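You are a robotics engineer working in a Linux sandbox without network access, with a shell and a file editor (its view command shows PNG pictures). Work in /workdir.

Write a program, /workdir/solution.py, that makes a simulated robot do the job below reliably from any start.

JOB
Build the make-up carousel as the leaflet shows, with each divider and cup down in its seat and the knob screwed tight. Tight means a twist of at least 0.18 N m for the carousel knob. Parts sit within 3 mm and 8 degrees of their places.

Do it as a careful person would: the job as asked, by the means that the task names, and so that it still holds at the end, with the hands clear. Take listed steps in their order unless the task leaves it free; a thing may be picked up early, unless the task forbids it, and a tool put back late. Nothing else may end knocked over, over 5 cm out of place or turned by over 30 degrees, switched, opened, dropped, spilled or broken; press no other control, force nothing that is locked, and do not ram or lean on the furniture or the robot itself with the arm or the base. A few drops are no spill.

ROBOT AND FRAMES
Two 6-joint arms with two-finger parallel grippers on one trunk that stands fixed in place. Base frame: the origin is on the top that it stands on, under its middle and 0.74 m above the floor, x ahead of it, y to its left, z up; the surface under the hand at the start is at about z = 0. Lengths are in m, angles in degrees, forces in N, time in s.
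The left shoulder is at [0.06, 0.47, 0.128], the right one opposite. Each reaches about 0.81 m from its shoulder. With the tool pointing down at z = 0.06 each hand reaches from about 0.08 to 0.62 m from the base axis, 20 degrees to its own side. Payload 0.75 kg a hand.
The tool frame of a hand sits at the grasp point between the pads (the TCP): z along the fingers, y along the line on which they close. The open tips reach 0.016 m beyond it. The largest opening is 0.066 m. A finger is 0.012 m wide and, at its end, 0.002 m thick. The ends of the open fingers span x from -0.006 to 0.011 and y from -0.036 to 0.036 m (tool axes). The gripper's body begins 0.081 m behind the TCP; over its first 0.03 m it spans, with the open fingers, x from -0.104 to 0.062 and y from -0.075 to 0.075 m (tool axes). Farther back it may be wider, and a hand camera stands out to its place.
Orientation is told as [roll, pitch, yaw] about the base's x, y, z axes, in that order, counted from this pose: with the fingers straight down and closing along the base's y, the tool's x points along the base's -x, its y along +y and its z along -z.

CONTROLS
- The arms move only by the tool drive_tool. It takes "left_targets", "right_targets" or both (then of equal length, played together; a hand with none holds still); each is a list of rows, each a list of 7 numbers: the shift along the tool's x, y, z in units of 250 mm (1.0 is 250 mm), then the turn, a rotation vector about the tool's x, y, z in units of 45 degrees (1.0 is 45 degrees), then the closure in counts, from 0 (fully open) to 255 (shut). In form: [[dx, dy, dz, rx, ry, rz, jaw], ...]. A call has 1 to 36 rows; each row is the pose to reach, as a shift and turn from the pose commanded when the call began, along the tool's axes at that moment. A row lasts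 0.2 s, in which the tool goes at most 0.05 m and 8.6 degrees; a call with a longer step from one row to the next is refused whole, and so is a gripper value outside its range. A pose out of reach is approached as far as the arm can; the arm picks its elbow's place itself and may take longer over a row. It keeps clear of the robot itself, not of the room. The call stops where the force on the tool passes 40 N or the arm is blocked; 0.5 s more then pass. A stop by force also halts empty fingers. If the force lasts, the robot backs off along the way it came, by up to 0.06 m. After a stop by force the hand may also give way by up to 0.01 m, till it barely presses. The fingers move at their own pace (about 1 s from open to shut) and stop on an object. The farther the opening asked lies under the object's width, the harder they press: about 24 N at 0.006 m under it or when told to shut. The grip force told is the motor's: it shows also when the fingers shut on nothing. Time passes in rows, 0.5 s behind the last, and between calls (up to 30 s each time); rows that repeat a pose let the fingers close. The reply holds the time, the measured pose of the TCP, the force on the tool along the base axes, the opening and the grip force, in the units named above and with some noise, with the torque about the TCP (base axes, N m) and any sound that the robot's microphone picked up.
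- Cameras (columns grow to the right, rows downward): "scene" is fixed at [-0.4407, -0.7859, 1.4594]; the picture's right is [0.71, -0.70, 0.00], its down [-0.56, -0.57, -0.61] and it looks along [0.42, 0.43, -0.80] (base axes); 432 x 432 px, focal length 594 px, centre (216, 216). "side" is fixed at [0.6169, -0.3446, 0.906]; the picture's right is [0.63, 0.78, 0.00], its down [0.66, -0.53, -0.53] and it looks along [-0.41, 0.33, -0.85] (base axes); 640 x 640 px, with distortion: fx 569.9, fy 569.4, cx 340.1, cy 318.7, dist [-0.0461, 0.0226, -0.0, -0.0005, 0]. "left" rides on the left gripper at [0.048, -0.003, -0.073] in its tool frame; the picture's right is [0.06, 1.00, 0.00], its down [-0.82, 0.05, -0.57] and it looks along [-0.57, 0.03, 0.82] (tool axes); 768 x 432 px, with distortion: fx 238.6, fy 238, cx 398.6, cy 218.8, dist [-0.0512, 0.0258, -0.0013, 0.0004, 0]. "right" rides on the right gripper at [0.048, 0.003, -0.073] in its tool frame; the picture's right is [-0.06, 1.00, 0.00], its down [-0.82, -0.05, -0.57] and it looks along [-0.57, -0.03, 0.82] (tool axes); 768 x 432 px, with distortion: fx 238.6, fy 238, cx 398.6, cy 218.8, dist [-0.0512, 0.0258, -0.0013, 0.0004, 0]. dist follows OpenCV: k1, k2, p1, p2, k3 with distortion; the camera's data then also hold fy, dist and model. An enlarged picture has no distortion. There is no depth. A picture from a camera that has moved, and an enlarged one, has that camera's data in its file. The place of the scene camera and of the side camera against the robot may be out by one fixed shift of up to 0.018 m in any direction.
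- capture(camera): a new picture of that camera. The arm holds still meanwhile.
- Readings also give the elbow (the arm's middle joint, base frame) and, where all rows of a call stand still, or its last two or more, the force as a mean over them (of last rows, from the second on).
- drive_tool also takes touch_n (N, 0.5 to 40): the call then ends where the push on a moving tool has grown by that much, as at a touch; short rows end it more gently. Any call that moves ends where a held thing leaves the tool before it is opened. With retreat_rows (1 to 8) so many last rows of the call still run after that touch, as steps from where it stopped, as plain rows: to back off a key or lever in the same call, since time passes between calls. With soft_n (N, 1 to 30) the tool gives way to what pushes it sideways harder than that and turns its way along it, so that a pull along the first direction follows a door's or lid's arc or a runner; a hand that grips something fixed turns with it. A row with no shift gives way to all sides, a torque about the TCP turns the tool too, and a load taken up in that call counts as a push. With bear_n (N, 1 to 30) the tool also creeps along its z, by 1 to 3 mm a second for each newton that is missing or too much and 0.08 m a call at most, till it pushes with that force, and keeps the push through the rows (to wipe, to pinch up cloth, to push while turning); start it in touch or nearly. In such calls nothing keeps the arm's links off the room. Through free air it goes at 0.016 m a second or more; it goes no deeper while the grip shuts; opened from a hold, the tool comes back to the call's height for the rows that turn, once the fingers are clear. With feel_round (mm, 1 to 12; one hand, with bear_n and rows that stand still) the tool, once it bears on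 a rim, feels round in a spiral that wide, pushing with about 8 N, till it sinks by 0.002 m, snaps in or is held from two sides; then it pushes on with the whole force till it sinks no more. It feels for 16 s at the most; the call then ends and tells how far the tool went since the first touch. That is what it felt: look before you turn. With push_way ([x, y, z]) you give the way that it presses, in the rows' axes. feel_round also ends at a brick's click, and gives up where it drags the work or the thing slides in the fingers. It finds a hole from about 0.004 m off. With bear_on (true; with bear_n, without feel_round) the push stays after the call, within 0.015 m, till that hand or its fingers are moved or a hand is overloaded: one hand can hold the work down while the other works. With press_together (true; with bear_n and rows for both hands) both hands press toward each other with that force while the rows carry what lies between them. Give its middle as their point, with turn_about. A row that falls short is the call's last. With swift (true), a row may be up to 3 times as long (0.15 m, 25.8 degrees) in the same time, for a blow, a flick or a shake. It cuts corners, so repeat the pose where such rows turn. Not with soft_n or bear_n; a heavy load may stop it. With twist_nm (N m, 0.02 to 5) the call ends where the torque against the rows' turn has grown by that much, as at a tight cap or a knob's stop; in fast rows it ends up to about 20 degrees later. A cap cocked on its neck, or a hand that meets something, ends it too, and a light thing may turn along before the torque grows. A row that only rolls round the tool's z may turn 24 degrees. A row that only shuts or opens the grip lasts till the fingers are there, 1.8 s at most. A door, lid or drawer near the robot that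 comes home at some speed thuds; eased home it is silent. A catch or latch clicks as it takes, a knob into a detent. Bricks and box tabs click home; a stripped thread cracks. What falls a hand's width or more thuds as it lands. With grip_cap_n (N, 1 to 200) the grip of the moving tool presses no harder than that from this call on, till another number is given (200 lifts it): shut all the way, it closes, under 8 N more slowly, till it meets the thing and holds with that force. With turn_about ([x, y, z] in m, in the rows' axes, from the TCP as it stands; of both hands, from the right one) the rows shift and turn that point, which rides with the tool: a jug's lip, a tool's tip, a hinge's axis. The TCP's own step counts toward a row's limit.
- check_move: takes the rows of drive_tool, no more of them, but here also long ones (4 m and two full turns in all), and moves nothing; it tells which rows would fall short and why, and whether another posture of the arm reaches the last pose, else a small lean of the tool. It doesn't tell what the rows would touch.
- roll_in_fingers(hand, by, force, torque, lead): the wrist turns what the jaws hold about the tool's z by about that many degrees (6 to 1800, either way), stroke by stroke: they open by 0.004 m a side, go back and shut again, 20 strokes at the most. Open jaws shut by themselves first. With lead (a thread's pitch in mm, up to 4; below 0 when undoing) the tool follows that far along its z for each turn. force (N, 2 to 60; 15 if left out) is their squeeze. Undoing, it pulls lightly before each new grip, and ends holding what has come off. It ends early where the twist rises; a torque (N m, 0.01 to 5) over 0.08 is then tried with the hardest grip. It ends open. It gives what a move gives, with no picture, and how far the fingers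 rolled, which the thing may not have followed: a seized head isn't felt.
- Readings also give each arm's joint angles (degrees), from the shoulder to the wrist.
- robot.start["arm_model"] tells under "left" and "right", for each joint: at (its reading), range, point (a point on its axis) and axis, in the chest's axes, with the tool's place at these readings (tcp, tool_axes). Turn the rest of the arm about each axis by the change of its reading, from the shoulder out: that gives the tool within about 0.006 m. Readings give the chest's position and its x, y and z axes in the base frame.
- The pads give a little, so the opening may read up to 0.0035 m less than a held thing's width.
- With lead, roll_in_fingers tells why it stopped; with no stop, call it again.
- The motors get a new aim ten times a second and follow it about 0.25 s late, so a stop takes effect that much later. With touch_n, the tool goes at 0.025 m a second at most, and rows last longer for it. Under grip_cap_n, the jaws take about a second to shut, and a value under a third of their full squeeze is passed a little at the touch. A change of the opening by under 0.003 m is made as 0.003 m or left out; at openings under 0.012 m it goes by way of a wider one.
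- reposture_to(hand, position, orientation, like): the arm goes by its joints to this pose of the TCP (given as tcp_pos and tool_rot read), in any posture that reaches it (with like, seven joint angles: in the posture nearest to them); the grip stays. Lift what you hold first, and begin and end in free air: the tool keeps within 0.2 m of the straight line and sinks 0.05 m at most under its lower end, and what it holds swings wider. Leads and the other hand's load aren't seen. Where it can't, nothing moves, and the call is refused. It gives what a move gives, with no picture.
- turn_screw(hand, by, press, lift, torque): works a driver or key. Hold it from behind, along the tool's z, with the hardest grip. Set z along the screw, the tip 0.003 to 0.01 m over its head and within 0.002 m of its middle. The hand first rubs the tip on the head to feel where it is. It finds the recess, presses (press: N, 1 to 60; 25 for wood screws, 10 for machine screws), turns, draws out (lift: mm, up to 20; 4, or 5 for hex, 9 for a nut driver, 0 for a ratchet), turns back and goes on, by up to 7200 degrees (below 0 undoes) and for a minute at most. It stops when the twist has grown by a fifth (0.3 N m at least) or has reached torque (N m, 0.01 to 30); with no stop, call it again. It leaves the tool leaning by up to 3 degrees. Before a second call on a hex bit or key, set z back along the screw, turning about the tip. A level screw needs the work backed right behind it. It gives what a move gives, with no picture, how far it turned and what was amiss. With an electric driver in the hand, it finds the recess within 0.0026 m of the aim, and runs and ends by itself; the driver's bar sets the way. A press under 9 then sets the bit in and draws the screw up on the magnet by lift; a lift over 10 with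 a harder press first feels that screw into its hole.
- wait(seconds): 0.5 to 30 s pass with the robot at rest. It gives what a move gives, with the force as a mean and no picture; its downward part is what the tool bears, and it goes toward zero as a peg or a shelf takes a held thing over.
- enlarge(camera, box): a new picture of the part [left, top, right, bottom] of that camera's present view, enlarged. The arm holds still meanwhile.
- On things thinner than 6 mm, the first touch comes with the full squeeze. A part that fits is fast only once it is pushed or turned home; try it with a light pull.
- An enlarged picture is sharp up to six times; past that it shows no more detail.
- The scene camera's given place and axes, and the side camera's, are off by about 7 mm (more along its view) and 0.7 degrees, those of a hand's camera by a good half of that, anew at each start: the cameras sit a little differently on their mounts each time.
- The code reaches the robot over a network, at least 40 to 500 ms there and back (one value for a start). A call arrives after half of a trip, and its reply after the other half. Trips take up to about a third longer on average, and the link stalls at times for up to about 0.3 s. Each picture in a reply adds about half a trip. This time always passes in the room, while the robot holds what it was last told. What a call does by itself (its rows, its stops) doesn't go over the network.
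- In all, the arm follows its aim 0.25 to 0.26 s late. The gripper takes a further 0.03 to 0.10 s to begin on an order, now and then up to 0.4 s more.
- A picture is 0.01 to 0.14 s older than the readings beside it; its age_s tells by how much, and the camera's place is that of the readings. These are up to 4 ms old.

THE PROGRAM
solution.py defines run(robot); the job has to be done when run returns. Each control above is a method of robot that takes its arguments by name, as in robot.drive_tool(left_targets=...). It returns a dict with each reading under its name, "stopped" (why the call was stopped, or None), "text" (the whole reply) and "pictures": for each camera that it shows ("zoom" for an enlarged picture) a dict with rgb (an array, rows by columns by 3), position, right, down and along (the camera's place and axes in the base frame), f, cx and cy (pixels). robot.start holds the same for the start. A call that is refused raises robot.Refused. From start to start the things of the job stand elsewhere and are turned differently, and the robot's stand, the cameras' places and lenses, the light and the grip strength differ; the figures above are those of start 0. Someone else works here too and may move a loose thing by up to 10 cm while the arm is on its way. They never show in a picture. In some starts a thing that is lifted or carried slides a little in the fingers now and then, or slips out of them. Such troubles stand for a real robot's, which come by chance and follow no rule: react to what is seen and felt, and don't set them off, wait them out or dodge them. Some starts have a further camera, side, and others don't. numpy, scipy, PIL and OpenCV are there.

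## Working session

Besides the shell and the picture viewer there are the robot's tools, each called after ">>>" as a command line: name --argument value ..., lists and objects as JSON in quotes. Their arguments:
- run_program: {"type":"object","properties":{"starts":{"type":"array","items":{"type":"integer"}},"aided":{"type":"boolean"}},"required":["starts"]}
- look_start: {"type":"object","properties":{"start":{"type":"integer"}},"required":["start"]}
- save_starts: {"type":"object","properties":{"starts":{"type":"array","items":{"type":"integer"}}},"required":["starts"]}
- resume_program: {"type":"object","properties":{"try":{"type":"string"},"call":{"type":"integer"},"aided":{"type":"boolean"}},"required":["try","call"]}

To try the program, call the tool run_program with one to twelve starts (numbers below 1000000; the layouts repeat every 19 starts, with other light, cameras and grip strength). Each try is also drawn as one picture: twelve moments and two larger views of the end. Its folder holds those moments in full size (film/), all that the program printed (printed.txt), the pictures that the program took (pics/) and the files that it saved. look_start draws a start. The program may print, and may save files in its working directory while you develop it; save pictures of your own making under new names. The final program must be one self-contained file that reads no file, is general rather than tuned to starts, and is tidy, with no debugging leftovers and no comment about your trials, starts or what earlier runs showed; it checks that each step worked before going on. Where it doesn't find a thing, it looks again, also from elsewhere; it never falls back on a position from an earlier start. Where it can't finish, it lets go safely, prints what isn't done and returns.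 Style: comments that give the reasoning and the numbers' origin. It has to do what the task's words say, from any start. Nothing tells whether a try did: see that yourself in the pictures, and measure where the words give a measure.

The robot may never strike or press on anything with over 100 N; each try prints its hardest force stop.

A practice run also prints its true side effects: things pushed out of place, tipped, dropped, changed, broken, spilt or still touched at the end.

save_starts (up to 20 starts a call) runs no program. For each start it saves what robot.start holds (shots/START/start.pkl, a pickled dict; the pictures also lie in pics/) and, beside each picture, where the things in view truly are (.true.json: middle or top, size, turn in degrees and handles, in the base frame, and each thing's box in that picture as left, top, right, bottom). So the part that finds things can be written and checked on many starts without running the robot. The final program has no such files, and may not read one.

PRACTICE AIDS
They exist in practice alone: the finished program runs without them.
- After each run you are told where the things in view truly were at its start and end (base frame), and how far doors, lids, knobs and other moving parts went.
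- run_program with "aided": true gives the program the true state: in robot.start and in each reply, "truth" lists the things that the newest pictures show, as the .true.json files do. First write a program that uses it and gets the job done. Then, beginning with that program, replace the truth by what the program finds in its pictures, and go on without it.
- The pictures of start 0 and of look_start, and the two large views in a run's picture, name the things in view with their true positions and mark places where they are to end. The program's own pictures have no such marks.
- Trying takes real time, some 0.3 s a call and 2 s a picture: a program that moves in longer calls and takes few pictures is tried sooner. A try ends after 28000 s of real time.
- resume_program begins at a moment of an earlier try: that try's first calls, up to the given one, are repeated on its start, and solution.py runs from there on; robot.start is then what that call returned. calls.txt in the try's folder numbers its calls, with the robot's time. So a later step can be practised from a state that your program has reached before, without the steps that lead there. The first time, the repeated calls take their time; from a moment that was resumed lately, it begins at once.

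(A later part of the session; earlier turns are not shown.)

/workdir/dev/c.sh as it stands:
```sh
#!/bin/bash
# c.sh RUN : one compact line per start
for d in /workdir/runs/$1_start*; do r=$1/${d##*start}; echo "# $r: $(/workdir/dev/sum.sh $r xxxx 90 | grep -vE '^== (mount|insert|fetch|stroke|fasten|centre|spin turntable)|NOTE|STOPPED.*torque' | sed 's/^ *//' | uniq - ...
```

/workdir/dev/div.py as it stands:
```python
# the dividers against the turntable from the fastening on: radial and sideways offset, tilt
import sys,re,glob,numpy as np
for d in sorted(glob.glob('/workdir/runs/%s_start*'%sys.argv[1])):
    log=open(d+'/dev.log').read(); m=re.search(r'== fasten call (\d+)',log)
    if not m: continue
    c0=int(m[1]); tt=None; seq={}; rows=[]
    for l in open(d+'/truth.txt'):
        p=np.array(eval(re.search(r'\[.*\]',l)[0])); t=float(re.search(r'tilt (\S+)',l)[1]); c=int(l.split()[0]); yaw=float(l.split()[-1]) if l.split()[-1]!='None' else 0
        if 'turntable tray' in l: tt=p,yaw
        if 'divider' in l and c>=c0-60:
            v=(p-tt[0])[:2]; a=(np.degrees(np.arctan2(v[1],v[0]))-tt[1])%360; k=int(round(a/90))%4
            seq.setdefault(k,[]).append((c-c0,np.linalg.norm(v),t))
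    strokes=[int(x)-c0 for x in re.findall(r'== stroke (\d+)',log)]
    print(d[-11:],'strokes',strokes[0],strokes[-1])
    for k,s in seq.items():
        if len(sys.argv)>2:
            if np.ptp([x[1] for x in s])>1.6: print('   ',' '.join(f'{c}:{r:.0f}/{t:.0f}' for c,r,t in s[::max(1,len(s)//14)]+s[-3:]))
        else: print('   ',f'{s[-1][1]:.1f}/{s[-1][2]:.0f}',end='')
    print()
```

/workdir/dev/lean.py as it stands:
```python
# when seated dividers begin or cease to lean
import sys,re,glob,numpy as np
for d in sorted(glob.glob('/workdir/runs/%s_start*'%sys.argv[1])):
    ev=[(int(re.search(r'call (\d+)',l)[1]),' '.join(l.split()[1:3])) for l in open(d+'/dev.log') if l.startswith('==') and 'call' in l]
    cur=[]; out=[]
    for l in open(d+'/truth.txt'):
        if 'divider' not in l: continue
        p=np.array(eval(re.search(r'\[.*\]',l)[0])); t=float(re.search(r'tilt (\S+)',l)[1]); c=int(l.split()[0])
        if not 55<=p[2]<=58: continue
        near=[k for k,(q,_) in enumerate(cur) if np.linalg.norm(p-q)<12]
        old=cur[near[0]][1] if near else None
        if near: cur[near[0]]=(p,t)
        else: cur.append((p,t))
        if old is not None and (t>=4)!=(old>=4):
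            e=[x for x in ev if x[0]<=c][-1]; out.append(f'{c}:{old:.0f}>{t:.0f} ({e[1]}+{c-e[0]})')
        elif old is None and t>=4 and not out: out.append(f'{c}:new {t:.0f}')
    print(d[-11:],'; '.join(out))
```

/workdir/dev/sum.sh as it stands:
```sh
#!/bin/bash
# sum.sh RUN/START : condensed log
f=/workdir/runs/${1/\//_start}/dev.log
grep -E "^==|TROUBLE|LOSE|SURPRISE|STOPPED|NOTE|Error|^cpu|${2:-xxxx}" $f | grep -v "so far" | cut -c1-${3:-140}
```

>>> run_program --starts '[95,96,97,98,99,100,101,102,103,104,105,106]' --aided true

```text
start 95: the program ran to its end; ended at 2168 s after 1346 calls; force stops 0; side effects: none; picture: runs/047_start95/film.png
truly, at the start (base frame, m): carousel foot middle [0.33, 0.024, 0.026], turned -95.0 degrees; glide ring middle [0.259, 0.141, 0.011], turned -18.0 degrees; turntable tray middle [0.391, 0.27, 0.079], turned -87.0 degrees; carousel divider middle [0.231, 0.373, 0.035], turned 3.0 degrees; carousel divider middle [0.233, 0.324, 0.035], turned 3.0 degrees; carousel divider middle [0.235, 0.274, 0.035], turned 3.0 degrees; carousel divider middle [0.238, 0.224, 0.035], turned 3.0 degrees; carousel sleeve middle [0.275, -0.087, 0.023], turned -70.0 degrees; cup tray middle [0.408, -0.257, 0.016], turned -90.0 degrees; brush cup middle [0.181, -0.156, 0.027], turned 139.0 degrees; brush cup middle [0.258, -0.153, 0.029], turned -70.0 degrees; brush cup middle [0.221, -0.249, 0.029], turned 169.0 degrees; brush cup middle [0.225, -0.377, 0.023], turned 96.0 degrees; carousel sleeve middle [0.422, -0.15, 0.023], turned 131.0 degrees; ring dish middle [0.471, -0.064, 0.013], turned -179.0 degrees; carousel knob middle [0.482, 0.049, 0.016], turned 162.0 degrees
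truly, at the end (base frame, m): carousel foot middle [0.331, 0.028, 0.026], turned -95.0 degrees; glide ring middle [0.331, 0.027, 0.021], turned -72.0 degrees; turntable tray middle [0.33, 0.028, 0.098], turned -94.0 degrees; carousel divider middle [0.281, 0.032, 0.057], turned -4.0 degrees; carousel divider middle [0.38, 0.024, 0.057], turned 176.0 degrees; carousel divider middle [0.326, -0.021, 0.057], turned 86.0 degrees; carousel divider middle [0.334, 0.077, 0.057], turned -94.0 degrees; carousel sleeve middle [0.33, 0.028, 0.072], turned -4.0 degrees; cup tray middle [0.33, 0.028, 0.099], turned -93.0 degrees; brush cup middle [0.368, 0.062, 0.115], turned 21.0 degrees; brush cup middle [0.294, -0.006, 0.115], turned -58.0 degrees; brush cup middle [0.364, -0.009, 0.115], turned -165.0 degrees; brush cup middle [0.297, 0.065, 0.115], turned 106.0 degrees; carousel sleeve middle [0.331, 0.028, 0.126], turned 175.0 degrees; ring dish middle [0.331, 0.028, 0.151], turned 175.0 degrees; carousel knob middle [0.33, 0.028, 0.174], turned -3.0 degrees

start 96: the program ran to its end; ended at 2204 s after 1370 calls; force stops 0; side effects: none; picture: runs/047_start96/film.png
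truly, at the start (base frame, m): carousel foot middle [0.255, 0.072, 0.026], turned -95.0 degrees; glide ring middle [0.262, 0.192, 0.011], turned -170.0 degrees; turntable tray middle [0.395, 0.351, 0.079], turned -81.0 degrees; carousel divider middle [0.228, 0.421, 0.035], turned 3.0 degrees; carousel divider middle [0.23, 0.371, 0.035], turned 3.0 degrees; carousel divider middle [0.232, 0.321, 0.035], turned 3.0 degrees; carousel divider middle [0.235, 0.271, 0.035], turned 3.0 degrees; carousel sleeve middle [0.321, -0.039, 0.023], turned -14.0 degrees; cup tray middle [0.408, -0.207, 0.016], turned -90.0 degrees; brush cup middle [0.252, -0.053, 0.029], turned 28.0 degrees; brush cup middle [0.23, -0.121, 0.029], turned -90.0 degrees; brush cup middle [0.276, -0.184, 0.029], turned 177.0 degrees; brush cup middle [0.2, -0.289, 0.029], turned -4.0 degrees; carousel sleeve middle [0.224, -0.178, 0.023], turned -111.0 degrees; ring dish middle [0.388, -0.002, 0.012], turned 102.0 degrees; carousel knob middle [0.427, -0.094, 0.022], turned 33.0 degrees
truly, at the end (base frame, m): carousel foot middle [0.255, 0.072, 0.026], turned -95.0 degrees; glide ring middle [0.255, 0.072, 0.021], turned -175.0 degrees; turntable tray middle [0.256, 0.073, 0.098], turned -70.0 degrees; carousel divider middle [0.239, 0.12, 0.057], turned 110.0 degrees; carousel divider middle [0.208, 0.056, 0.057], turned 20.0 degrees; carousel divider middle [0.272, 0.026, 0.057], turned 109.0 degrees; carousel divider middle [0.301, 0.088, 0.057], turned -161.0 degrees; carousel sleeve middle [0.256, 0.073, 0.126], turned 18.0 degrees; cup tray middle [0.256, 0.073, 0.099], turned -72.0 degrees; brush cup middle [0.233, 0.029, 0.115], turned 63.0 degrees; brush cup middle [0.301, 0.05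, 0.115], turned -56.0 degrees; brush cup middle [0.212, 0.095, 0.115], turned -136.0 degrees; brush cup middle [0.279, 0.118, 0.115], turned 29.0 degrees; carousel sleeve middle [0.256, 0.072, 0.072], turned 19.0 degrees; ring dish middle [0.256, 0.073, 0.151], turned 21.0 degrees; carousel knob middle [0.256, 0.073, 0.174], turned -4.0 degrees

start 97: the program ran to its end; ended at 2287 s after 1315 calls; force stops 0; side effects: none; picture: runs/047_start97/film.png
truly, at the start (base frame, m): carousel foot middle [0.252, 0.037, 0.026], turned -83.0 degrees; glide ring middle [0.192, 0.165, 0.011], turned -90.0 degrees; turntable tray middle [0.347, 0.265, 0.079], turned -90.0 degrees; carousel divider middle [0.192, 0.375, 0.035], turned 0.0 degrees; carousel divider middle [0.192, 0.325, 0.035], turned 0.0 degrees; carousel divider middle [0.192, 0.275, 0.035], turned 0.0 degrees; carousel divider middle [0.192, 0.225, 0.035], turned 0.0 degrees; carousel sleeve middle [0.194, -0.071, 0.023], turned 76.0 degrees; cup tray middle [0.358, -0.257, 0.016], turned -90.0 degrees; brush cup middle [0.206, -0.117, 0.029], turned -173.0 degrees; brush cup middle [0.218, -0.177, 0.029], turned 12.0 degrees; brush cup middle [0.18, -0.239, 0.029], turned -90.0 degrees; brush cup middle [0.085, -0.304, 0.023], turned -105.0 degrees; carousel sleeve middle [0.236, -0.264, 0.023], turned -77.0 degrees; ring dish middle [0.408, -0.023, 0.008], turned -5.0 degrees; carousel knob middle [0.406, -0.148, 0.022], turned -32.0 degrees
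truly, at the end (base frame, m): carousel foot middle [0.252, 0.037, 0.026], turned -83.0 degrees; glide ring middle [0.252, 0.037, 0.021], turned -82.0 degrees; turntable tray middle [0.251, 0.037, 0.098], turned 1.0 degrees; carousel divider middle [0.251, 0.087, 0.057], turned 91.0 degrees; carousel divider middle [0.301, 0.037, 0.057], turned 0.0 degrees; carousel divider middle [0.203, 0.037, 0.057], turned 0.0 degrees; carousel divider middle [0.252, -0.013, 0.057], turned 91.0 degrees; carousel sleeve middle [0.252, 0.037, 0.126], turned 90.0 degrees; cup tray middle [0.251, 0.037, 0.099], turned -89.0 degrees; brush cup middle [0.287, 0.003, 0.115], turned -135.0 degrees; brush cup middle [0.286, 0.073, 0.115], turned 15.0 degrees; brush cup middle [0.217, 0.001, 0.115], turned -90.0 degrees; brush cup middle [0.216, 0.071, 0.115], turned 103.0 degrees; carousel sleeve middle [0.251, 0.037, 0.072], turned 91.0 degrees; ring dish middle [0.252, 0.037, 0.151], turned 0.0 degrees; carousel knob middle [0.251, 0.037, 0.174], turned -19.0 degrees

start 98: the program ran to its end; ended at 2559 s after 1438 calls; force stops 0; side effects: none; picture: runs/047_start98/film.png
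truly, at the start (base frame, m): carousel foot middle [0.257, 0.038, 0.026], turned -93.0 degrees; glide ring middle [0.218, 0.16, 0.011], turned -63.0 degrees; turntable tray middle [0.358, 0.288, 0.079], turned 3.0 degrees; carousel divider middle [0.192, 0.375, 0.035], turned 0.0 degrees; carousel divider middle [0.192, 0.325, 0.035], turned 0.0 degrees; carousel divider middle [0.192, 0.275, 0.035], turned 0.0 degrees; carousel divider middle [0.192, 0.225, 0.035], turned 0.0 degrees; carousel sleeve middle [0.228, -0.314, 0.023], turned 120.0 degrees; cup tray middle [0.349, -0.249, 0.016], turned -88.0 degrees; brush cup middle [0.136, -0.1, 0.029], turned 0.0 degrees; brush cup middle [0.185, -0.169, 0.029], turned 40.0 degrees; brush cup middle [0.245, -0.243, 0.029], turned -1.0 degrees; brush cup middle [0.151, -0.356, 0.026], turned -60.0 degrees; carousel sleeve middle [0.24, -0.171, 0.023], turned -88.0 degrees; ring dish middle [0.347, -0.099, 0.014], turned 30.0 degrees; carousel knob middle [0.374, 0.036, 0.016], turned -128.0 degrees
truly, at the end (base frame, m): carousel foot middle [0.259, 0.041, 0.026], turned -93.0 degrees; glide ring middle [0.259, 0.041, 0.021], turned -60.0 degrees; turntable tray middle [0.259, 0.041, 0.098], turned 20.0 degrees; carousel divider middle [0.242, 0.09, 0.057], turned 110.0 degrees; carousel divider middle [0.305, 0.06, 0.057], turned 20.0 degrees; carousel divider middle [0.214, 0.023, 0.057], turned 20.0 degrees; carousel divider middle [0.275, -0.004, 0.057], turned 110.0 degrees; carousel sleeve middle [0.259, 0.041, 0.126], turned -161.0 degrees; cup tray middle [0.259, 0.041, 0.099], turned -70.0 degrees; brush cup middle [0.238, -0.004, 0.115], turned 18.0 degrees; brush cup middle [0.304, 0.02, 0.115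], turned 91.0 degrees; brush cup middle [0.28, 0.086, 0.115], turned 33.0 degrees; brush cup middle [0.214, 0.062, 0.115], turned -176.0 degrees; carousel sleeve middle [0.259, 0.042, 0.072], turned 19.0 degrees; ring dish middle [0.259, 0.041, 0.151], turned -160.0 degrees; carousel knob middle [0.259, 0.041, 0.174], turned 148.0 degrees

start 99: the program ran to its end; ended at 2408 s after 1447 calls; force stops 0; side effects: none; picture: runs/047_start99/film.png
truly, at the start (base frame, m): carousel foot middle [0.343, 0.031, 0.026], turned 177.0 degrees; glide ring middle [0.217, 0.123, 0.01], turned -87.0 degrees; turntable tray middle [0.358, 0.246, 0.079], turned 178.0 degrees; carousel divider middle [0.19, 0.371, 0.035], turned 0.0 degrees; carousel divider middle [0.19, 0.321, 0.035], turned 0.0 degrees; carousel divider middle [0.191, 0.271, 0.035], turned 0.0 degrees; carousel divider middle [0.191, 0.221, 0.035], turned 0.0 degrees; carousel sleeve middle [0.253, -0.103, 0.023], turned -89.0 degrees; cup tray middle [0.362, -0.253, 0.016], turned -89.0 degrees; brush cup middle [0.181, -0.102, 0.029], turned -89.0 degrees; brush cup middle [0.182, -0.17, 0.029], turned -89.0 degrees; brush cup middle [0.216, -0.25, 0.029], turned 152.0 degrees; brush cup middle [0.199, -0.321, 0.029], turned 78.0 degrees; carousel sleeve middle [0.23, -0.198, 0.023], turned -121.0 degrees; ring dish middle [0.406, -0.097, 0.014], turned 12.0 degrees; carousel knob middle [0.328, -0.111, 0.022], turned 91.0 degrees
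truly, at the end (base frame, m): carousel foot middle [0.343, 0.03, 0.026], turned 177.0 degrees; glide ring middle [0.344, 0.03, 0.021], turned -124.0 degrees; turntable tray middle [0.343, 0.03, 0.098], turned 179.0 degrees; carousel divider middle [0.344, 0.081, 0.057], turned -91.0 degrees; carousel divider middle [0.293, 0.031, 0.057], turned -1.0 degrees; carousel divider middle [0.394, 0.03, 0.057], turned 179.0 degrees; carousel divider middle [0.343, -0.02, 0.057], turned 89.0 degrees; carousel sleeve middle [0.343, 0.03, 0.072], turned -1.0 degrees; cup tray middle [0.343, 0.03, 0.099], turned -91.0 degrees; brush cup middle [0.308, 0.066, 0.115], turned -77.0 degrees; brush cup middle [0.307, -0.004, 0.115], turned -92.0 degrees; brush cup middle [0.377, -0.006, 0.115], turned -165.0 degrees; brush cup middle [0.379, 0.065, 0.115], turned 164.0 degrees; carousel sleeve middle [0.343, 0.03, 0.126], turned -91.0 degrees; ring dish middle [0.343, 0.03, 0.151], turned -2.0 degrees; carousel knob middle [0.343, 0.03, 0.174], turned -47.0 degrees

start 100: the program ran to its end; ended at 2524 s after 1434 calls; force stops 0; side effects: none; picture: runs/047_start100/film.png
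truly, at the start (base frame, m): carousel foot middle [0.322, 0.08, 0.026], turned -90.0 degrees; glide ring middle [0.217, 0.195, 0.011], turned 85.0 degrees; turntable tray middle [0.392, 0.309, 0.079], turned -92.0 degrees; carousel divider middle [0.242, 0.426, 0.035], turned -2.0 degrees; carousel divider middle [0.24, 0.376, 0.035], turned -2.0 degrees; carousel divider middle [0.238, 0.326, 0.035], turned -2.0 degrees; carousel divider middle [0.236, 0.276, 0.035], turned -2.0 degrees; carousel sleeve middle [0.29, 0.001, 0.017], turned 81.0 degrees; cup tray middle [0.408, -0.207, 0.016], turned -90.0 degrees; brush cup middle [0.319, -0.08, 0.029], turned -19.0 degrees; brush cup middle [0.235, -0.133, 0.029], turned -79.0 degrees; brush cup middle [0.23, -0.189, 0.029], turned -90.0 degrees; brush cup middle [0.082, -0.29, 0.023], turned -127.0 degrees; carousel sleeve middle [0.289, -0.157, 0.023], turned -76.0 degrees; ring dish middle [0.423, -0.051, 0.014], turned -48.0 degrees; carousel knob middle [0.454, 0.082, 0.016], turned 98.0 degrees
truly, at the end (base frame, m): carousel foot middle [0.323, 0.081, 0.026], turned -90.0 degrees; glide ring middle [0.323, 0.08, 0.021], turned 101.0 degrees; turntable tray middle [0.323, 0.081, 0.098], turned -93.0 degrees; carousel divider middle [0.273, 0.081, 0.057], turned -3.0 degrees; carousel divider middle [0.32, 0.032, 0.057], turned 87.0 degrees; carousel divider middle [0.373, 0.078, 0.057], turned 177.0 degrees; carousel divider middle [0.326, 0.13, 0.057], turned 88.0 degrees; carousel sleeve middle [0.323, 0.081, 0.072], turned -95.0 degrees; cup tray middle [0.323, 0.08, 0.099], turned 86.0 degrees; brush cup middle [0.286, 0.048, 0.115], turned -4.0 degrees; brush cup middle [0.357, 0.043, 0.115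], turned -54.0 degrees; brush cup middle [0.361, 0.114, 0.115], turned -94.0 degrees; brush cup middle [0.29, 0.118, 0.115], turned 55.0 degrees; carousel sleeve middle [0.323, 0.08, 0.126], turned -94.0 degrees; ring dish middle [0.323, 0.081, 0.151], turned -4.0 degrees; carousel knob middle [0.323, 0.081, 0.174], turned 98.0 degrees

start 101: the program ran to its end; ended at 2473 s after 1560 calls; force stops 0; side effects: none; picture: runs/047_start101/film.png
truly, at the start (base frame, m): carousel foot middle [0.315, -0.017, 0.026], turned -92.0 degrees; glide ring middle [0.282, 0.094, 0.011], turned 179.0 degrees; turntable tray middle [0.397, 0.215, 0.079], turned -90.0 degrees; carousel divider middle [0.242, 0.325, 0.035], turned 0.0 degrees; carousel divider middle [0.242, 0.275, 0.035], turned 0.0 degrees; carousel divider middle [0.242, 0.225, 0.035], turned 0.0 degrees; carousel divider middle [0.242, 0.175, 0.035], turned 0.0 degrees; carousel sleeve middle [0.333, -0.185, 0.023], turned 89.0 degrees; cup tray middle [0.408, -0.307, 0.016], turned -90.0 degrees; brush cup middle [0.205, -0.137, 0.029], turned 35.0 degrees; brush cup middle [0.23, -0.221, 0.029], turned -90.0 degrees; brush cup middle [0.281, -0.281, 0.029], turned -17.0 degrees; brush cup middle [0.153, -0.281, 0.023], turned -21.0 degrees; carousel sleeve middle [0.224, -0.316, 0.023], turned 84.0 degrees; ring dish middle [0.44, -0.024, 0.008], turned -48.0 degrees; carousel knob middle [0.44, -0.094, 0.014], turned 38.0 degrees
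truly, at the end (base frame, m): carousel foot middle [0.314, -0.019, 0.026], turned -92.0 degrees; glide ring middle [0.313, -0.019, 0.021], turned 161.0 degrees; turntable tray middle [0.314, -0.019, 0.098], turned -90.0 degrees; carousel divider middle [0.263, -0.02, 0.057], turned 0.0 degrees; carousel divider middle [0.316, -0.069, 0.057], turned 90.0 degrees; carousel divider middle [0.363, -0.019, 0.057], turned -180.0 degrees; carousel divider middle [0.314, 0.031, 0.057], turned -90.0 degrees; carousel sleeve middle [0.313, -0.019, 0.072], turned 180.0 degrees; cup tray middle [0.314, -0.019, 0.099], turned -90.0 degrees; brush cup middle [0.349, -0.055, 0.115], turned 51.0 degrees; brush cup middle [0.349, 0.016, 0.115], turned -70.0 degrees; brush cup middle [0.278, 0.016, 0.115], turned 59.0 degrees; brush cup middle [0.278, -0.054, 0.115], turned -25.0 degrees; carousel sleeve middle [0.314, -0.019, 0.126], turned 89.0 degrees; ring dish middle [0.314, -0.019, 0.151], turned -91.0 degrees; carousel knob middle [0.314, -0.019, 0.174], turned 134.0 degrees

start 102: the program ran to its end; ended at 2351 s after 1444 calls; force stops 0; side effects: none; picture: runs/047_start102/film.png
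truly, at the start (base frame, m): carousel foot middle [0.324, -0.019, 0.026], turned -87.0 degrees; glide ring middle [0.242, 0.115, 0.011], turned -90.0 degrees; turntable tray middle [0.385, 0.161, 0.079], turned 93.0 degrees; carousel divider middle [0.242, 0.325, 0.035], turned 0.0 degrees; carousel divider middle [0.242, 0.275, 0.035], turned 0.0 degrees; carousel divider middle [0.242, 0.225, 0.035], turned 0.0 degrees; carousel divider middle [0.242, 0.175, 0.035], turned 0.0 degrees; carousel sleeve middle [0.274, -0.122, 0.023], turned 147.0 degrees; cup tray middle [0.408, -0.307, 0.016], turned -90.0 degrees; brush cup middle [0.208, -0.145, 0.029], turned -80.0 degrees; brush cup middle [0.297, -0.309, 0.029], turned -14.0 degrees; brush cup middle [0.23, -0.289, 0.029], turned -90.0 degrees; brush cup middle [0.143, -0.307, 0.023], turned -71.0 degrees; carousel sleeve middle [0.302, -0.225, 0.023], turned -90.0 degrees; ring dish middle [0.452, -0.165, 0.014], turned -90.0 degrees; carousel knob middle [0.477, -0.011, 0.016], turned 156.0 degrees
truly, at the end (base frame, m): carousel foot middle [0.324, -0.02, 0.026], turned -87.0 degrees; glide ring middle [0.324, -0.02, 0.021], turned -111.0 degrees; turntable tray middle [0.323, -0.02, 0.098], turned 178.0 degrees; carousel divider middle [0.275, -0.018, 0.057], turned -3.0 degrees; carousel divider middle [0.326, 0.028, 0.057], turned 87.0 degrees; carousel divider middle [0.373, -0.022, 0.057], turned 178.0 degrees; carousel divider middle [0.324, -0.07, 0.057], turned 88.0 degrees; carousel sleeve middle [0.323, -0.02, 0.072], turned -93.0 degrees; cup tray middle [0.324, -0.02, 0.099], turned -3.0 degrees; brush cup middle [0.357, -0.057, 0.115], turned -52.0 degrees; brush cup middle [0.286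, -0.053, 0.115], turned 11.0 degrees; brush cup middle [0.36, 0.013, 0.115], turned -78.0 degrees; brush cup middle [0.29, 0.017, 0.115], turned -109.0 degrees; carousel sleeve middle [0.324, -0.02, 0.126], turned -3.0 degrees; ring dish middle [0.324, -0.02, 0.151], turned -93.0 degrees; carousel knob middle [0.323, -0.02, 0.174], turned 88.0 degrees

start 103: the program ran to its end; ended at 2569 s after 1359 calls; force stops 0; side effects: none; picture: runs/047_start103/film.png
truly, at the start (base frame, m): carousel foot middle [0.258, 0.036, 0.026], turned 103.0 degrees; glide ring middle [0.192, 0.165, 0.011], turned -90.0 degrees; turntable tray middle [0.331, 0.314, 0.079], turned 85.0 degrees; carousel divider middle [0.192, 0.375, 0.035], turned 0.0 degrees; carousel divider middle [0.192, 0.325, 0.035], turned 0.0 degrees; carousel divider middle [0.192, 0.275, 0.035], turned 0.0 degrees; carousel divider middle [0.192, 0.225, 0.035], turned 0.0 degrees; carousel sleeve middle [0.129, -0.168, 0.02], turned 130.0 degrees; cup tray middle [0.358, -0.257, 0.016], turned -90.0 degrees; brush cup middle [0.152, -0.098, 0.029], turned 110.0 degrees; brush cup middle [0.18, -0.171, 0.029], turned -90.0 degrees; brush cup middle [0.18, -0.239, 0.029], turned -90.0 degrees; brush cup middle [0.123, -0.334, 0.026], turned -105.0 degrees; carousel sleeve middle [0.227, -0.264, 0.023], turned -142.0 degrees; ring dish middle [0.397, -0.054, 0.012], turned -7.0 degrees; carousel knob middle [0.387, -0.125, 0.022], turned -168.0 degrees
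truly, at the end (base frame, m): carousel foot middle [0.259, 0.037, 0.026], turned 103.0 degrees; glide ring middle [0.259, 0.037, 0.021], turned -39.0 degrees; turntable tray middle [0.26, 0.038, 0.098], turned 107.0 degrees; carousel divider middle [0.246, 0.085, 0.057], turned 107.0 degrees; carousel divider middle [0.307, 0.052, 0.057], turned 17.0 degrees; carousel divider middle [0.212, 0.023, 0.057], turned 17.0 degrees; carousel divider middle [0.276, -0.009, 0.057], turned 107.0 degrees; carousel sleeve middle [0.26, 0.037, 0.126], turned 107.0 degrees; cup tray middle [0.26, 0.037, 0.099], turned -73.0 degrees; brush cup middle [0.237, -0.006, 0.115], turned 124.0 degrees; brush cup middle [0.304, 0.015, 0.115], turned -58.0 degrees; brush cup middle [0.283, 0.082, 0.115], turned -73.0 degrees; brush cup middle [0.215, 0.061, 0.115], turned -179.0 degrees; carousel sleeve middle [0.26, 0.037, 0.072], turned -73.0 degrees; ring dish middle [0.26, 0.038, 0.151], turned 18.0 degrees; carousel knob middle [0.26, 0.038, 0.174], turned 70.0 degrees

start 104: the program ran to its end; ended at 2732 s after 1525 calls; force stops 0; side effects: none; picture: runs/047_start104/film.png
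truly, at the start (base frame, m): carousel foot middle [0.322, 0.03, 0.026], turned -90.0 degrees; glide ring middle [0.256, 0.142, 0.011], turned -98.0 degrees; turntable tray middle [0.377, 0.267, 0.079], turned -87.0 degrees; carousel divider middle [0.217, 0.369, 0.035], turned 3.0 degrees; carousel divider middle [0.22, 0.319, 0.035], turned 3.0 degrees; carousel divider middle [0.222, 0.269, 0.035], turned 3.0 degrees; carousel divider middle [0.225, 0.219, 0.035], turned 3.0 degrees; carousel sleeve middle [0.156, -0.187, 0.011], turned 85.0 degrees; cup tray middle [0.408, -0.257, 0.016], turned -90.0 degrees; brush cup middle [0.195, -0.074, 0.029], turned -46.0 degrees; brush cup middle [0.236, -0.176, 0.029], turned -128.0 degrees; brush cup middle [0.302, -0.253, 0.029], turned -95.0 degrees; brush cup middle [0.182, -0.347, 0.026], turned 49.0 degrees; carousel sleeve middle [0.326, -0.157, 0.023], turned -6.0 degrees; ring dish middle [0.445, 0.01, 0.008], turned 76.0 degrees; carousel knob middle [0.483, -0.087, 0.022], turned -2.0 degrees
truly, at the end (base frame, m): carousel foot middle [0.323, 0.031, 0.026], turned -90.0 degrees; glide ring middle [0.322, 0.031, 0.021], turned -91.0 degrees; turntable tray middle [0.323, 0.031, 0.098], turned -99.0 degrees; carousel divider middle [0.274, 0.041, 0.057], turned -9.0 degrees; carousel divider middle [0.315, -0.018, 0.057], turned 82.0 degrees; carousel divider middle [0.371, 0.023, 0.057], turned 171.0 degrees; carousel divider middle [0.33, 0.08, 0.057], turned -99.0 degrees; carousel sleeve middle [0.323, 0.031, 0.126], turned -99.0 degrees; cup tray middle [0.323, 0.031, 0.099], turned -101.0 degrees; brush cup middle [0.282, 0.003, 0.115], turned -58.0 degrees; brush cup middle [0.351, -0.011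, 0.115], turned -111.0 degrees; brush cup middle [0.365, 0.059, 0.115], turned -84.0 degrees; brush cup middle [0.295, 0.073, 0.115], turned -67.0 degrees; carousel sleeve middle [0.322, 0.031, 0.072], turned 80.0 degrees; ring dish middle [0.323, 0.031, 0.151], turned 80.0 degrees; carousel knob middle [0.323, 0.031, 0.174], turned 144.0 degrees

start 105: the program ran to its end; ended at 2915 s after 1404 calls; force stops 0; side effects: none; picture: runs/047_start105/film.png
truly, at the start (base frame, m): carousel foot middle [0.323, -0.013, 0.026], turned -90.0 degrees; glide ring middle [0.35, 0.299, 0.011], turned -29.0 degrees; turntable tray middle [0.397, 0.168, 0.079], turned 97.0 degrees; carousel divider middle [0.222, 0.322, 0.035], turned 2.0 degrees; carousel divider middle [0.224, 0.272, 0.035], turned 2.0 degrees; carousel divider middle [0.226, 0.222, 0.035], turned 2.0 degrees; carousel divider middle [0.228, 0.172, 0.035], turned 2.0 degrees; carousel sleeve middle [0.201, -0.198, 0.023], turned -162.0 degrees; cup tray middle [0.408, -0.307, 0.016], turned -90.0 degrees; brush cup middle [0.248, -0.147, 0.029], turned -94.0 degrees; brush cup middle [0.291, -0.31, 0.029], turned 10.0 degrees; brush cup middle [0.23, -0.289, 0.029], turned -90.0 degrees; brush cup middle [0.154, -0.333, 0.023], turned -16.0 degrees; carousel sleeve middle [0.305, -0.248, 0.023], turned 56.0 degrees; ring dish middle [0.396, -0.141, 0.014], turned 6.0 degrees; carousel knob middle [0.454, 0.001, 0.016], turned 162.0 degrees
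truly, at the end (base frame, m): carousel foot middle [0.321, -0.016, 0.026], turned -90.0 degrees; glide ring middle [0.322, -0.015, 0.021], turned -92.0 degrees; turntable tray middle [0.321, -0.016, 0.098], turned -178.0 degrees; carousel divider middle [0.27, -0.018, 0.057], turned 2.0 degrees; carousel divider middle [0.322, -0.065, 0.057], turned 92.0 degrees; carousel divider middle [0.32, 0.033, 0.057], turned -89.0 degrees; carousel divider middle [0.372, -0.015, 0.057], turned -179.0 degrees; carousel sleeve middle [0.321, -0.016, 0.072], turned -89.0 degrees; cup tray middle [0.321, -0.016, 0.099], turned -89.0 degrees; brush cup middle [0.357, -0.05, 0.115], turned -64.0 degrees; brush cup middle [0.356, 0.02, 0.115], turned 27.0 degrees; brush cup middle [0.287, -0.052, 0.115], turned -74.0 degrees; brush cup middle [0.285, 0.018, 0.115], turned 104.0 degrees; carousel sleeve middle [0.321, -0.016, 0.126], turned 91.0 degrees; ring dish middle [0.321, -0.016, 0.151], turned 0.0 degrees; carousel knob middle [0.321, -0.016, 0.174], turned 97.0 degrees

start 106: the program ran to its end; ended at 2331 s after 1365 calls; force stops 0; side effects: none; picture: runs/047_start106/film.png
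truly, at the start (base frame, m): carousel foot middle [0.226, 0.046, 0.026], turned 89.0 degrees; glide ring middle [0.16, 0.171, 0.011], turned -61.0 degrees; turntable tray middle [0.361, 0.243, 0.079], turned -90.0 degrees; carousel divider middle [0.191, 0.377, 0.035], turned 1.0 degrees; carousel divider middle [0.192, 0.327, 0.035], turned 1.0 degrees; carousel divider middle [0.193, 0.277, 0.035], turned 1.0 degrees; carousel divider middle [0.194, 0.227, 0.035], turned 1.0 degrees; carousel sleeve middle [0.293, -0.067, 0.023], turned -102.0 degrees; cup tray middle [0.353, -0.247, 0.016], turned -87.0 degrees; brush cup middle [0.145, -0.093, 0.029], turned -142.0 degrees; brush cup middle [0.171, -0.169, 0.029], turned -87.0 degrees; brush cup middle [0.174, -0.236, 0.029], turned -87.0 degrees; brush cup middle [0.123, -0.34, 0.026], turned 24.0 degrees; carousel sleeve middle [0.242, -0.213, 0.023], turned 97.0 degrees; ring dish middle [0.4, 0.049, 0.008], turned 6.0 degrees; carousel knob middle [0.365, -0.07, 0.022], turned 50.0 degrees
truly, at the end (base frame, m): carousel foot middle [0.227, 0.046, 0.026], turned 89.0 degrees; glide ring middle [0.227, 0.045, 0.021], turned -22.0 degrees; turntable tray middle [0.227, 0.046, 0.098], turned -67.0 degrees; carousel divider middle [0.208, 0.091, 0.057], turned 113.0 degrees; carousel divider middle [0.273, 0.065, 0.057], turned 24.0 degrees; carousel divider middle [0.18, 0.026, 0.057], turned 23.0 degrees; carousel divider middle [0.247, 0.001, 0.057], turned 113.0 degrees; carousel sleeve middle [0.227, 0.046, 0.072], turned 23.0 degrees; cup tray middle [0.227, 0.046, 0.099], turned -67.0 degrees; brush cup middle [0.209, 0.0, 0.115], turned -124.0 degrees; brush cup middle [0.273, 0.026, 0.115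], turned -51.0 degrees; brush cup middle [0.247, 0.091, 0.115], turned -65.0 degrees; brush cup middle [0.182, 0.064, 0.115], turned -54.0 degrees; carousel sleeve middle [0.227, 0.046, 0.126], turned 112.0 degrees; ring dish middle [0.227, 0.046, 0.151], turned 23.0 degrees; carousel knob middle [0.227, 0.046, 0.174], turned 24.0 degrees
```

```bash
cd /workdir; dev/c.sh 047; python3 dev/div.py 047 | paste - -; python3 dev/lean.py 047 | grep '>'; grep -h '== stroke' runs/047_start*/dev.log | awk '{print $4,$5}' | sort | uniq -c; grep -h heard runs/047_start*/dev.log; cat runs/047_start*/printed.txt | head; ls runs/047_start95
```

```text
# 047/100: SURPRISE divider;LOSE sleeve [256. 250. 12.];LOSE sleeve [342. -2. 21.];SURPRISE sleeve;== set down call 127;SURPRISE ring;SURPRISE divider;SURPRISE cup tray;== built call 1431;cpu 310;
# 047/101: SURPRISE divider;== set down call 104;== set down call 153;SURPRISE turntable;SURPRISE cup tray;!! TROUBLE something is in the way of the grip on the cup;LOSE cup [ 231. -219. 29.];!! TROUBLE the cup has been moved;== built call 1557;cpu 310;
# 047/102: == set down call 94;SURPRISE ring;2 SURPRISE divider;== built call 1441;cpu 276;
# 047/103: SURPRISE cup tray;== spin dish 28 call 1123;== built call 1356;cpu 293;
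# 047/104: == set down call 93;SURPRISE divider;LOSE sleeve [ 155. -184. 9.];!! TROUBLE the sleeve has been moved;2 SURPRISE sleeve;LOSE sleeve [ 153. -111. 9.];!! TROUBLE the sleeve has been moved;2 SURPRISE sleeve;LOSE sleeve [ 153. -111. 10.];!! TROUBLE the sleeve has been moved;== built call 1522;cpu 298;
# 047/105: LOSE sleeve [ 210. -207. -3.];== set down call 95;== built call 1401;cpu 274;
# 047/106: SURPRISE ring;SURPRISE cup tray;== spin dish 32 call 1133;== built call 1362;cpu 282;
# 047/95: SURPRISE divider;== built call 1343;cpu 275;
# 047/96: 3 SURPRISE divider;== spin dish 26 call 1129;== built call 1367;cpu 285;
# 047/97: SURPRISE knob;SURPRISE turntable;!! TROUBLE the carousel has been moved;SURPRISE turntable;SURPRISE cup tray;SURPRISE knob;== built call 1312;cpu 254;
# 047/98: LOSE ring [218. 158. 10.];!! TROUBLE the fingers missed the ring;2 SURPRISE divider;SURPRISE turntable;2 SURPRISE divider;LOSE divider [193. 373. 34.];!! TROUBLE the divider has been moved;== spin dish 28 call 1190;== built call 1435;cpu 302;
# 047/99: LOSE ring [232. 112. 9.];!! TROUBLE the ring has been moved;LOSE divider [206. 212. 35.];!! TROUBLE the divider has been moved;SURPRISE divider;== built call 1444;cpu 290;
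47_start100 strokes 49 161	    49.1/0    50.0/6    49.1/0    50.1/0
47_start101 strokes 54 150	    50.0/0    49.2/6    50.0/0    50.0/0
47_start102 strokes 53 153	    48.0/1    49.1/0    50.0/6    48.1/0
47_start103 strokes 46 135	    48.8/0    49.0/0    50.3/0    50.0/3
47_start104 strokes 53 161	    50.0/6    49.6/0    48.7/0    49.5/0
47_start105 strokes 49 123	    51.0/0    51.0/0    49.0/0    49.0/0
47_start106 strokes 51 136	    49.8/0    49.8/0    51.1/0    49.2/3
047_start95 strokes 49 134	    49.2/0    49.2/0    49.2/0    50.2/0
047_start96 strokes 54 152	    49.6/0    50.3/0    50.0/0    48.4/0
047_start97 strokes 53 133	    50.0/0    48.0/0    50.0/0    50.0/0
047_start98 strokes 56 143	    51.9/0    50.2/6    47.8/1    48.5/6
047_start99 strokes 50 127	    50.0/0    51.0/0    51.0/0    50.0/0
47_start100 507:2>8 (mount divider+60); 536:6>0 (spin turntable+20); 628:6>1 (spin turntable+21)
47_start101 562:1>4 (mount divider+71); 585:4>0 (spin turntable+20); 1534:3>6 (fasten call+138)
47_start102 1424:1>6 (fasten call+153)
47_start104 1205:3>4 (mount cup+69)
47_start106 554:3>4 (mount divider+62); 559:4>0 (mount divider+67)
047_start98 1212:new 7; 1213:1>5 (spin dish+23)
     85 False 0.1
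     12 True 0.1
     12 True 0.28
arm.txt
calls.txt
dev.log
film
film.png
pics
printed.txt
rec.txt
s
solution.py
truth.txt
v
```

```bash
cd /workdir && awk 'length>100' src/*.py | head; cat build.sh; ./build.sh final; wc -l solution.py; tail -50 solution.py
```

```text
#!/bin/bash
# build.sh [final] : joins src/*.py into solution.py, with the development tail unless "final"
cd /workdir; cat src/[0-9]*.py > solution.py; [ "$1" = final ] || cat dev/tail.py $1 >> solution.py
python3 -c "import sys; sys.dont_write_bytecode=True; import solution"
2056 solution.py
                if step(*arguments):
                    self.left.failures, self.right.failures = [], []
                    return
            except Trouble as error:
                trouble = error
        raise trouble or Trouble('no grip will do')

    def fill(self, kind, seats):
        free = [seat for seat in seats if seat.part is None]
        held = self.left.held or self.right.held
        # Till the turntable is on, the foot may yet be moved to where it hems other parts in.
        if (held.kind != kind if held else self.turntable.seat is None) and not self.make_room():
            return False
        if not held:
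            if kind == 'divider':
                self.present(free)
            elif kind == 'knob':
                self.turn_aslant()
        self.mount(kind, free)
        return any(seat.part for seat in free)

    def build(self):
        for arm in self.scene.arms:
            self.persist(self.calibrate, arm)
        self.persist(self.make_room)
        for kind, seats in self.steps:
            for _ in seats:
                self.persist(self.fill, kind, seats)
        self.persist(self.fasten)

    def withdraw(self):
        """Puts down what is still held, and takes both hands away from the work."""
        for arm in self.scene.arms:
            with contextlib.suppress(Trouble):
                if arm.held:
                    self.set_down(arm)
                self.park(arm)


def run(robot):
    job = Job(robot)
    try:
        job.build()
    except Trouble as trouble:
        with contextlib.suppress(Trouble):
            job.get_clear()
        missing = [kind for kind, seats in job.steps for seat in seats if seat.part is None]
        print(f'Stopped because {trouble}. Not in place: {", ".join(missing) or "nothing"}. '
              'The knob is not tight.')
    job.withdraw()
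```

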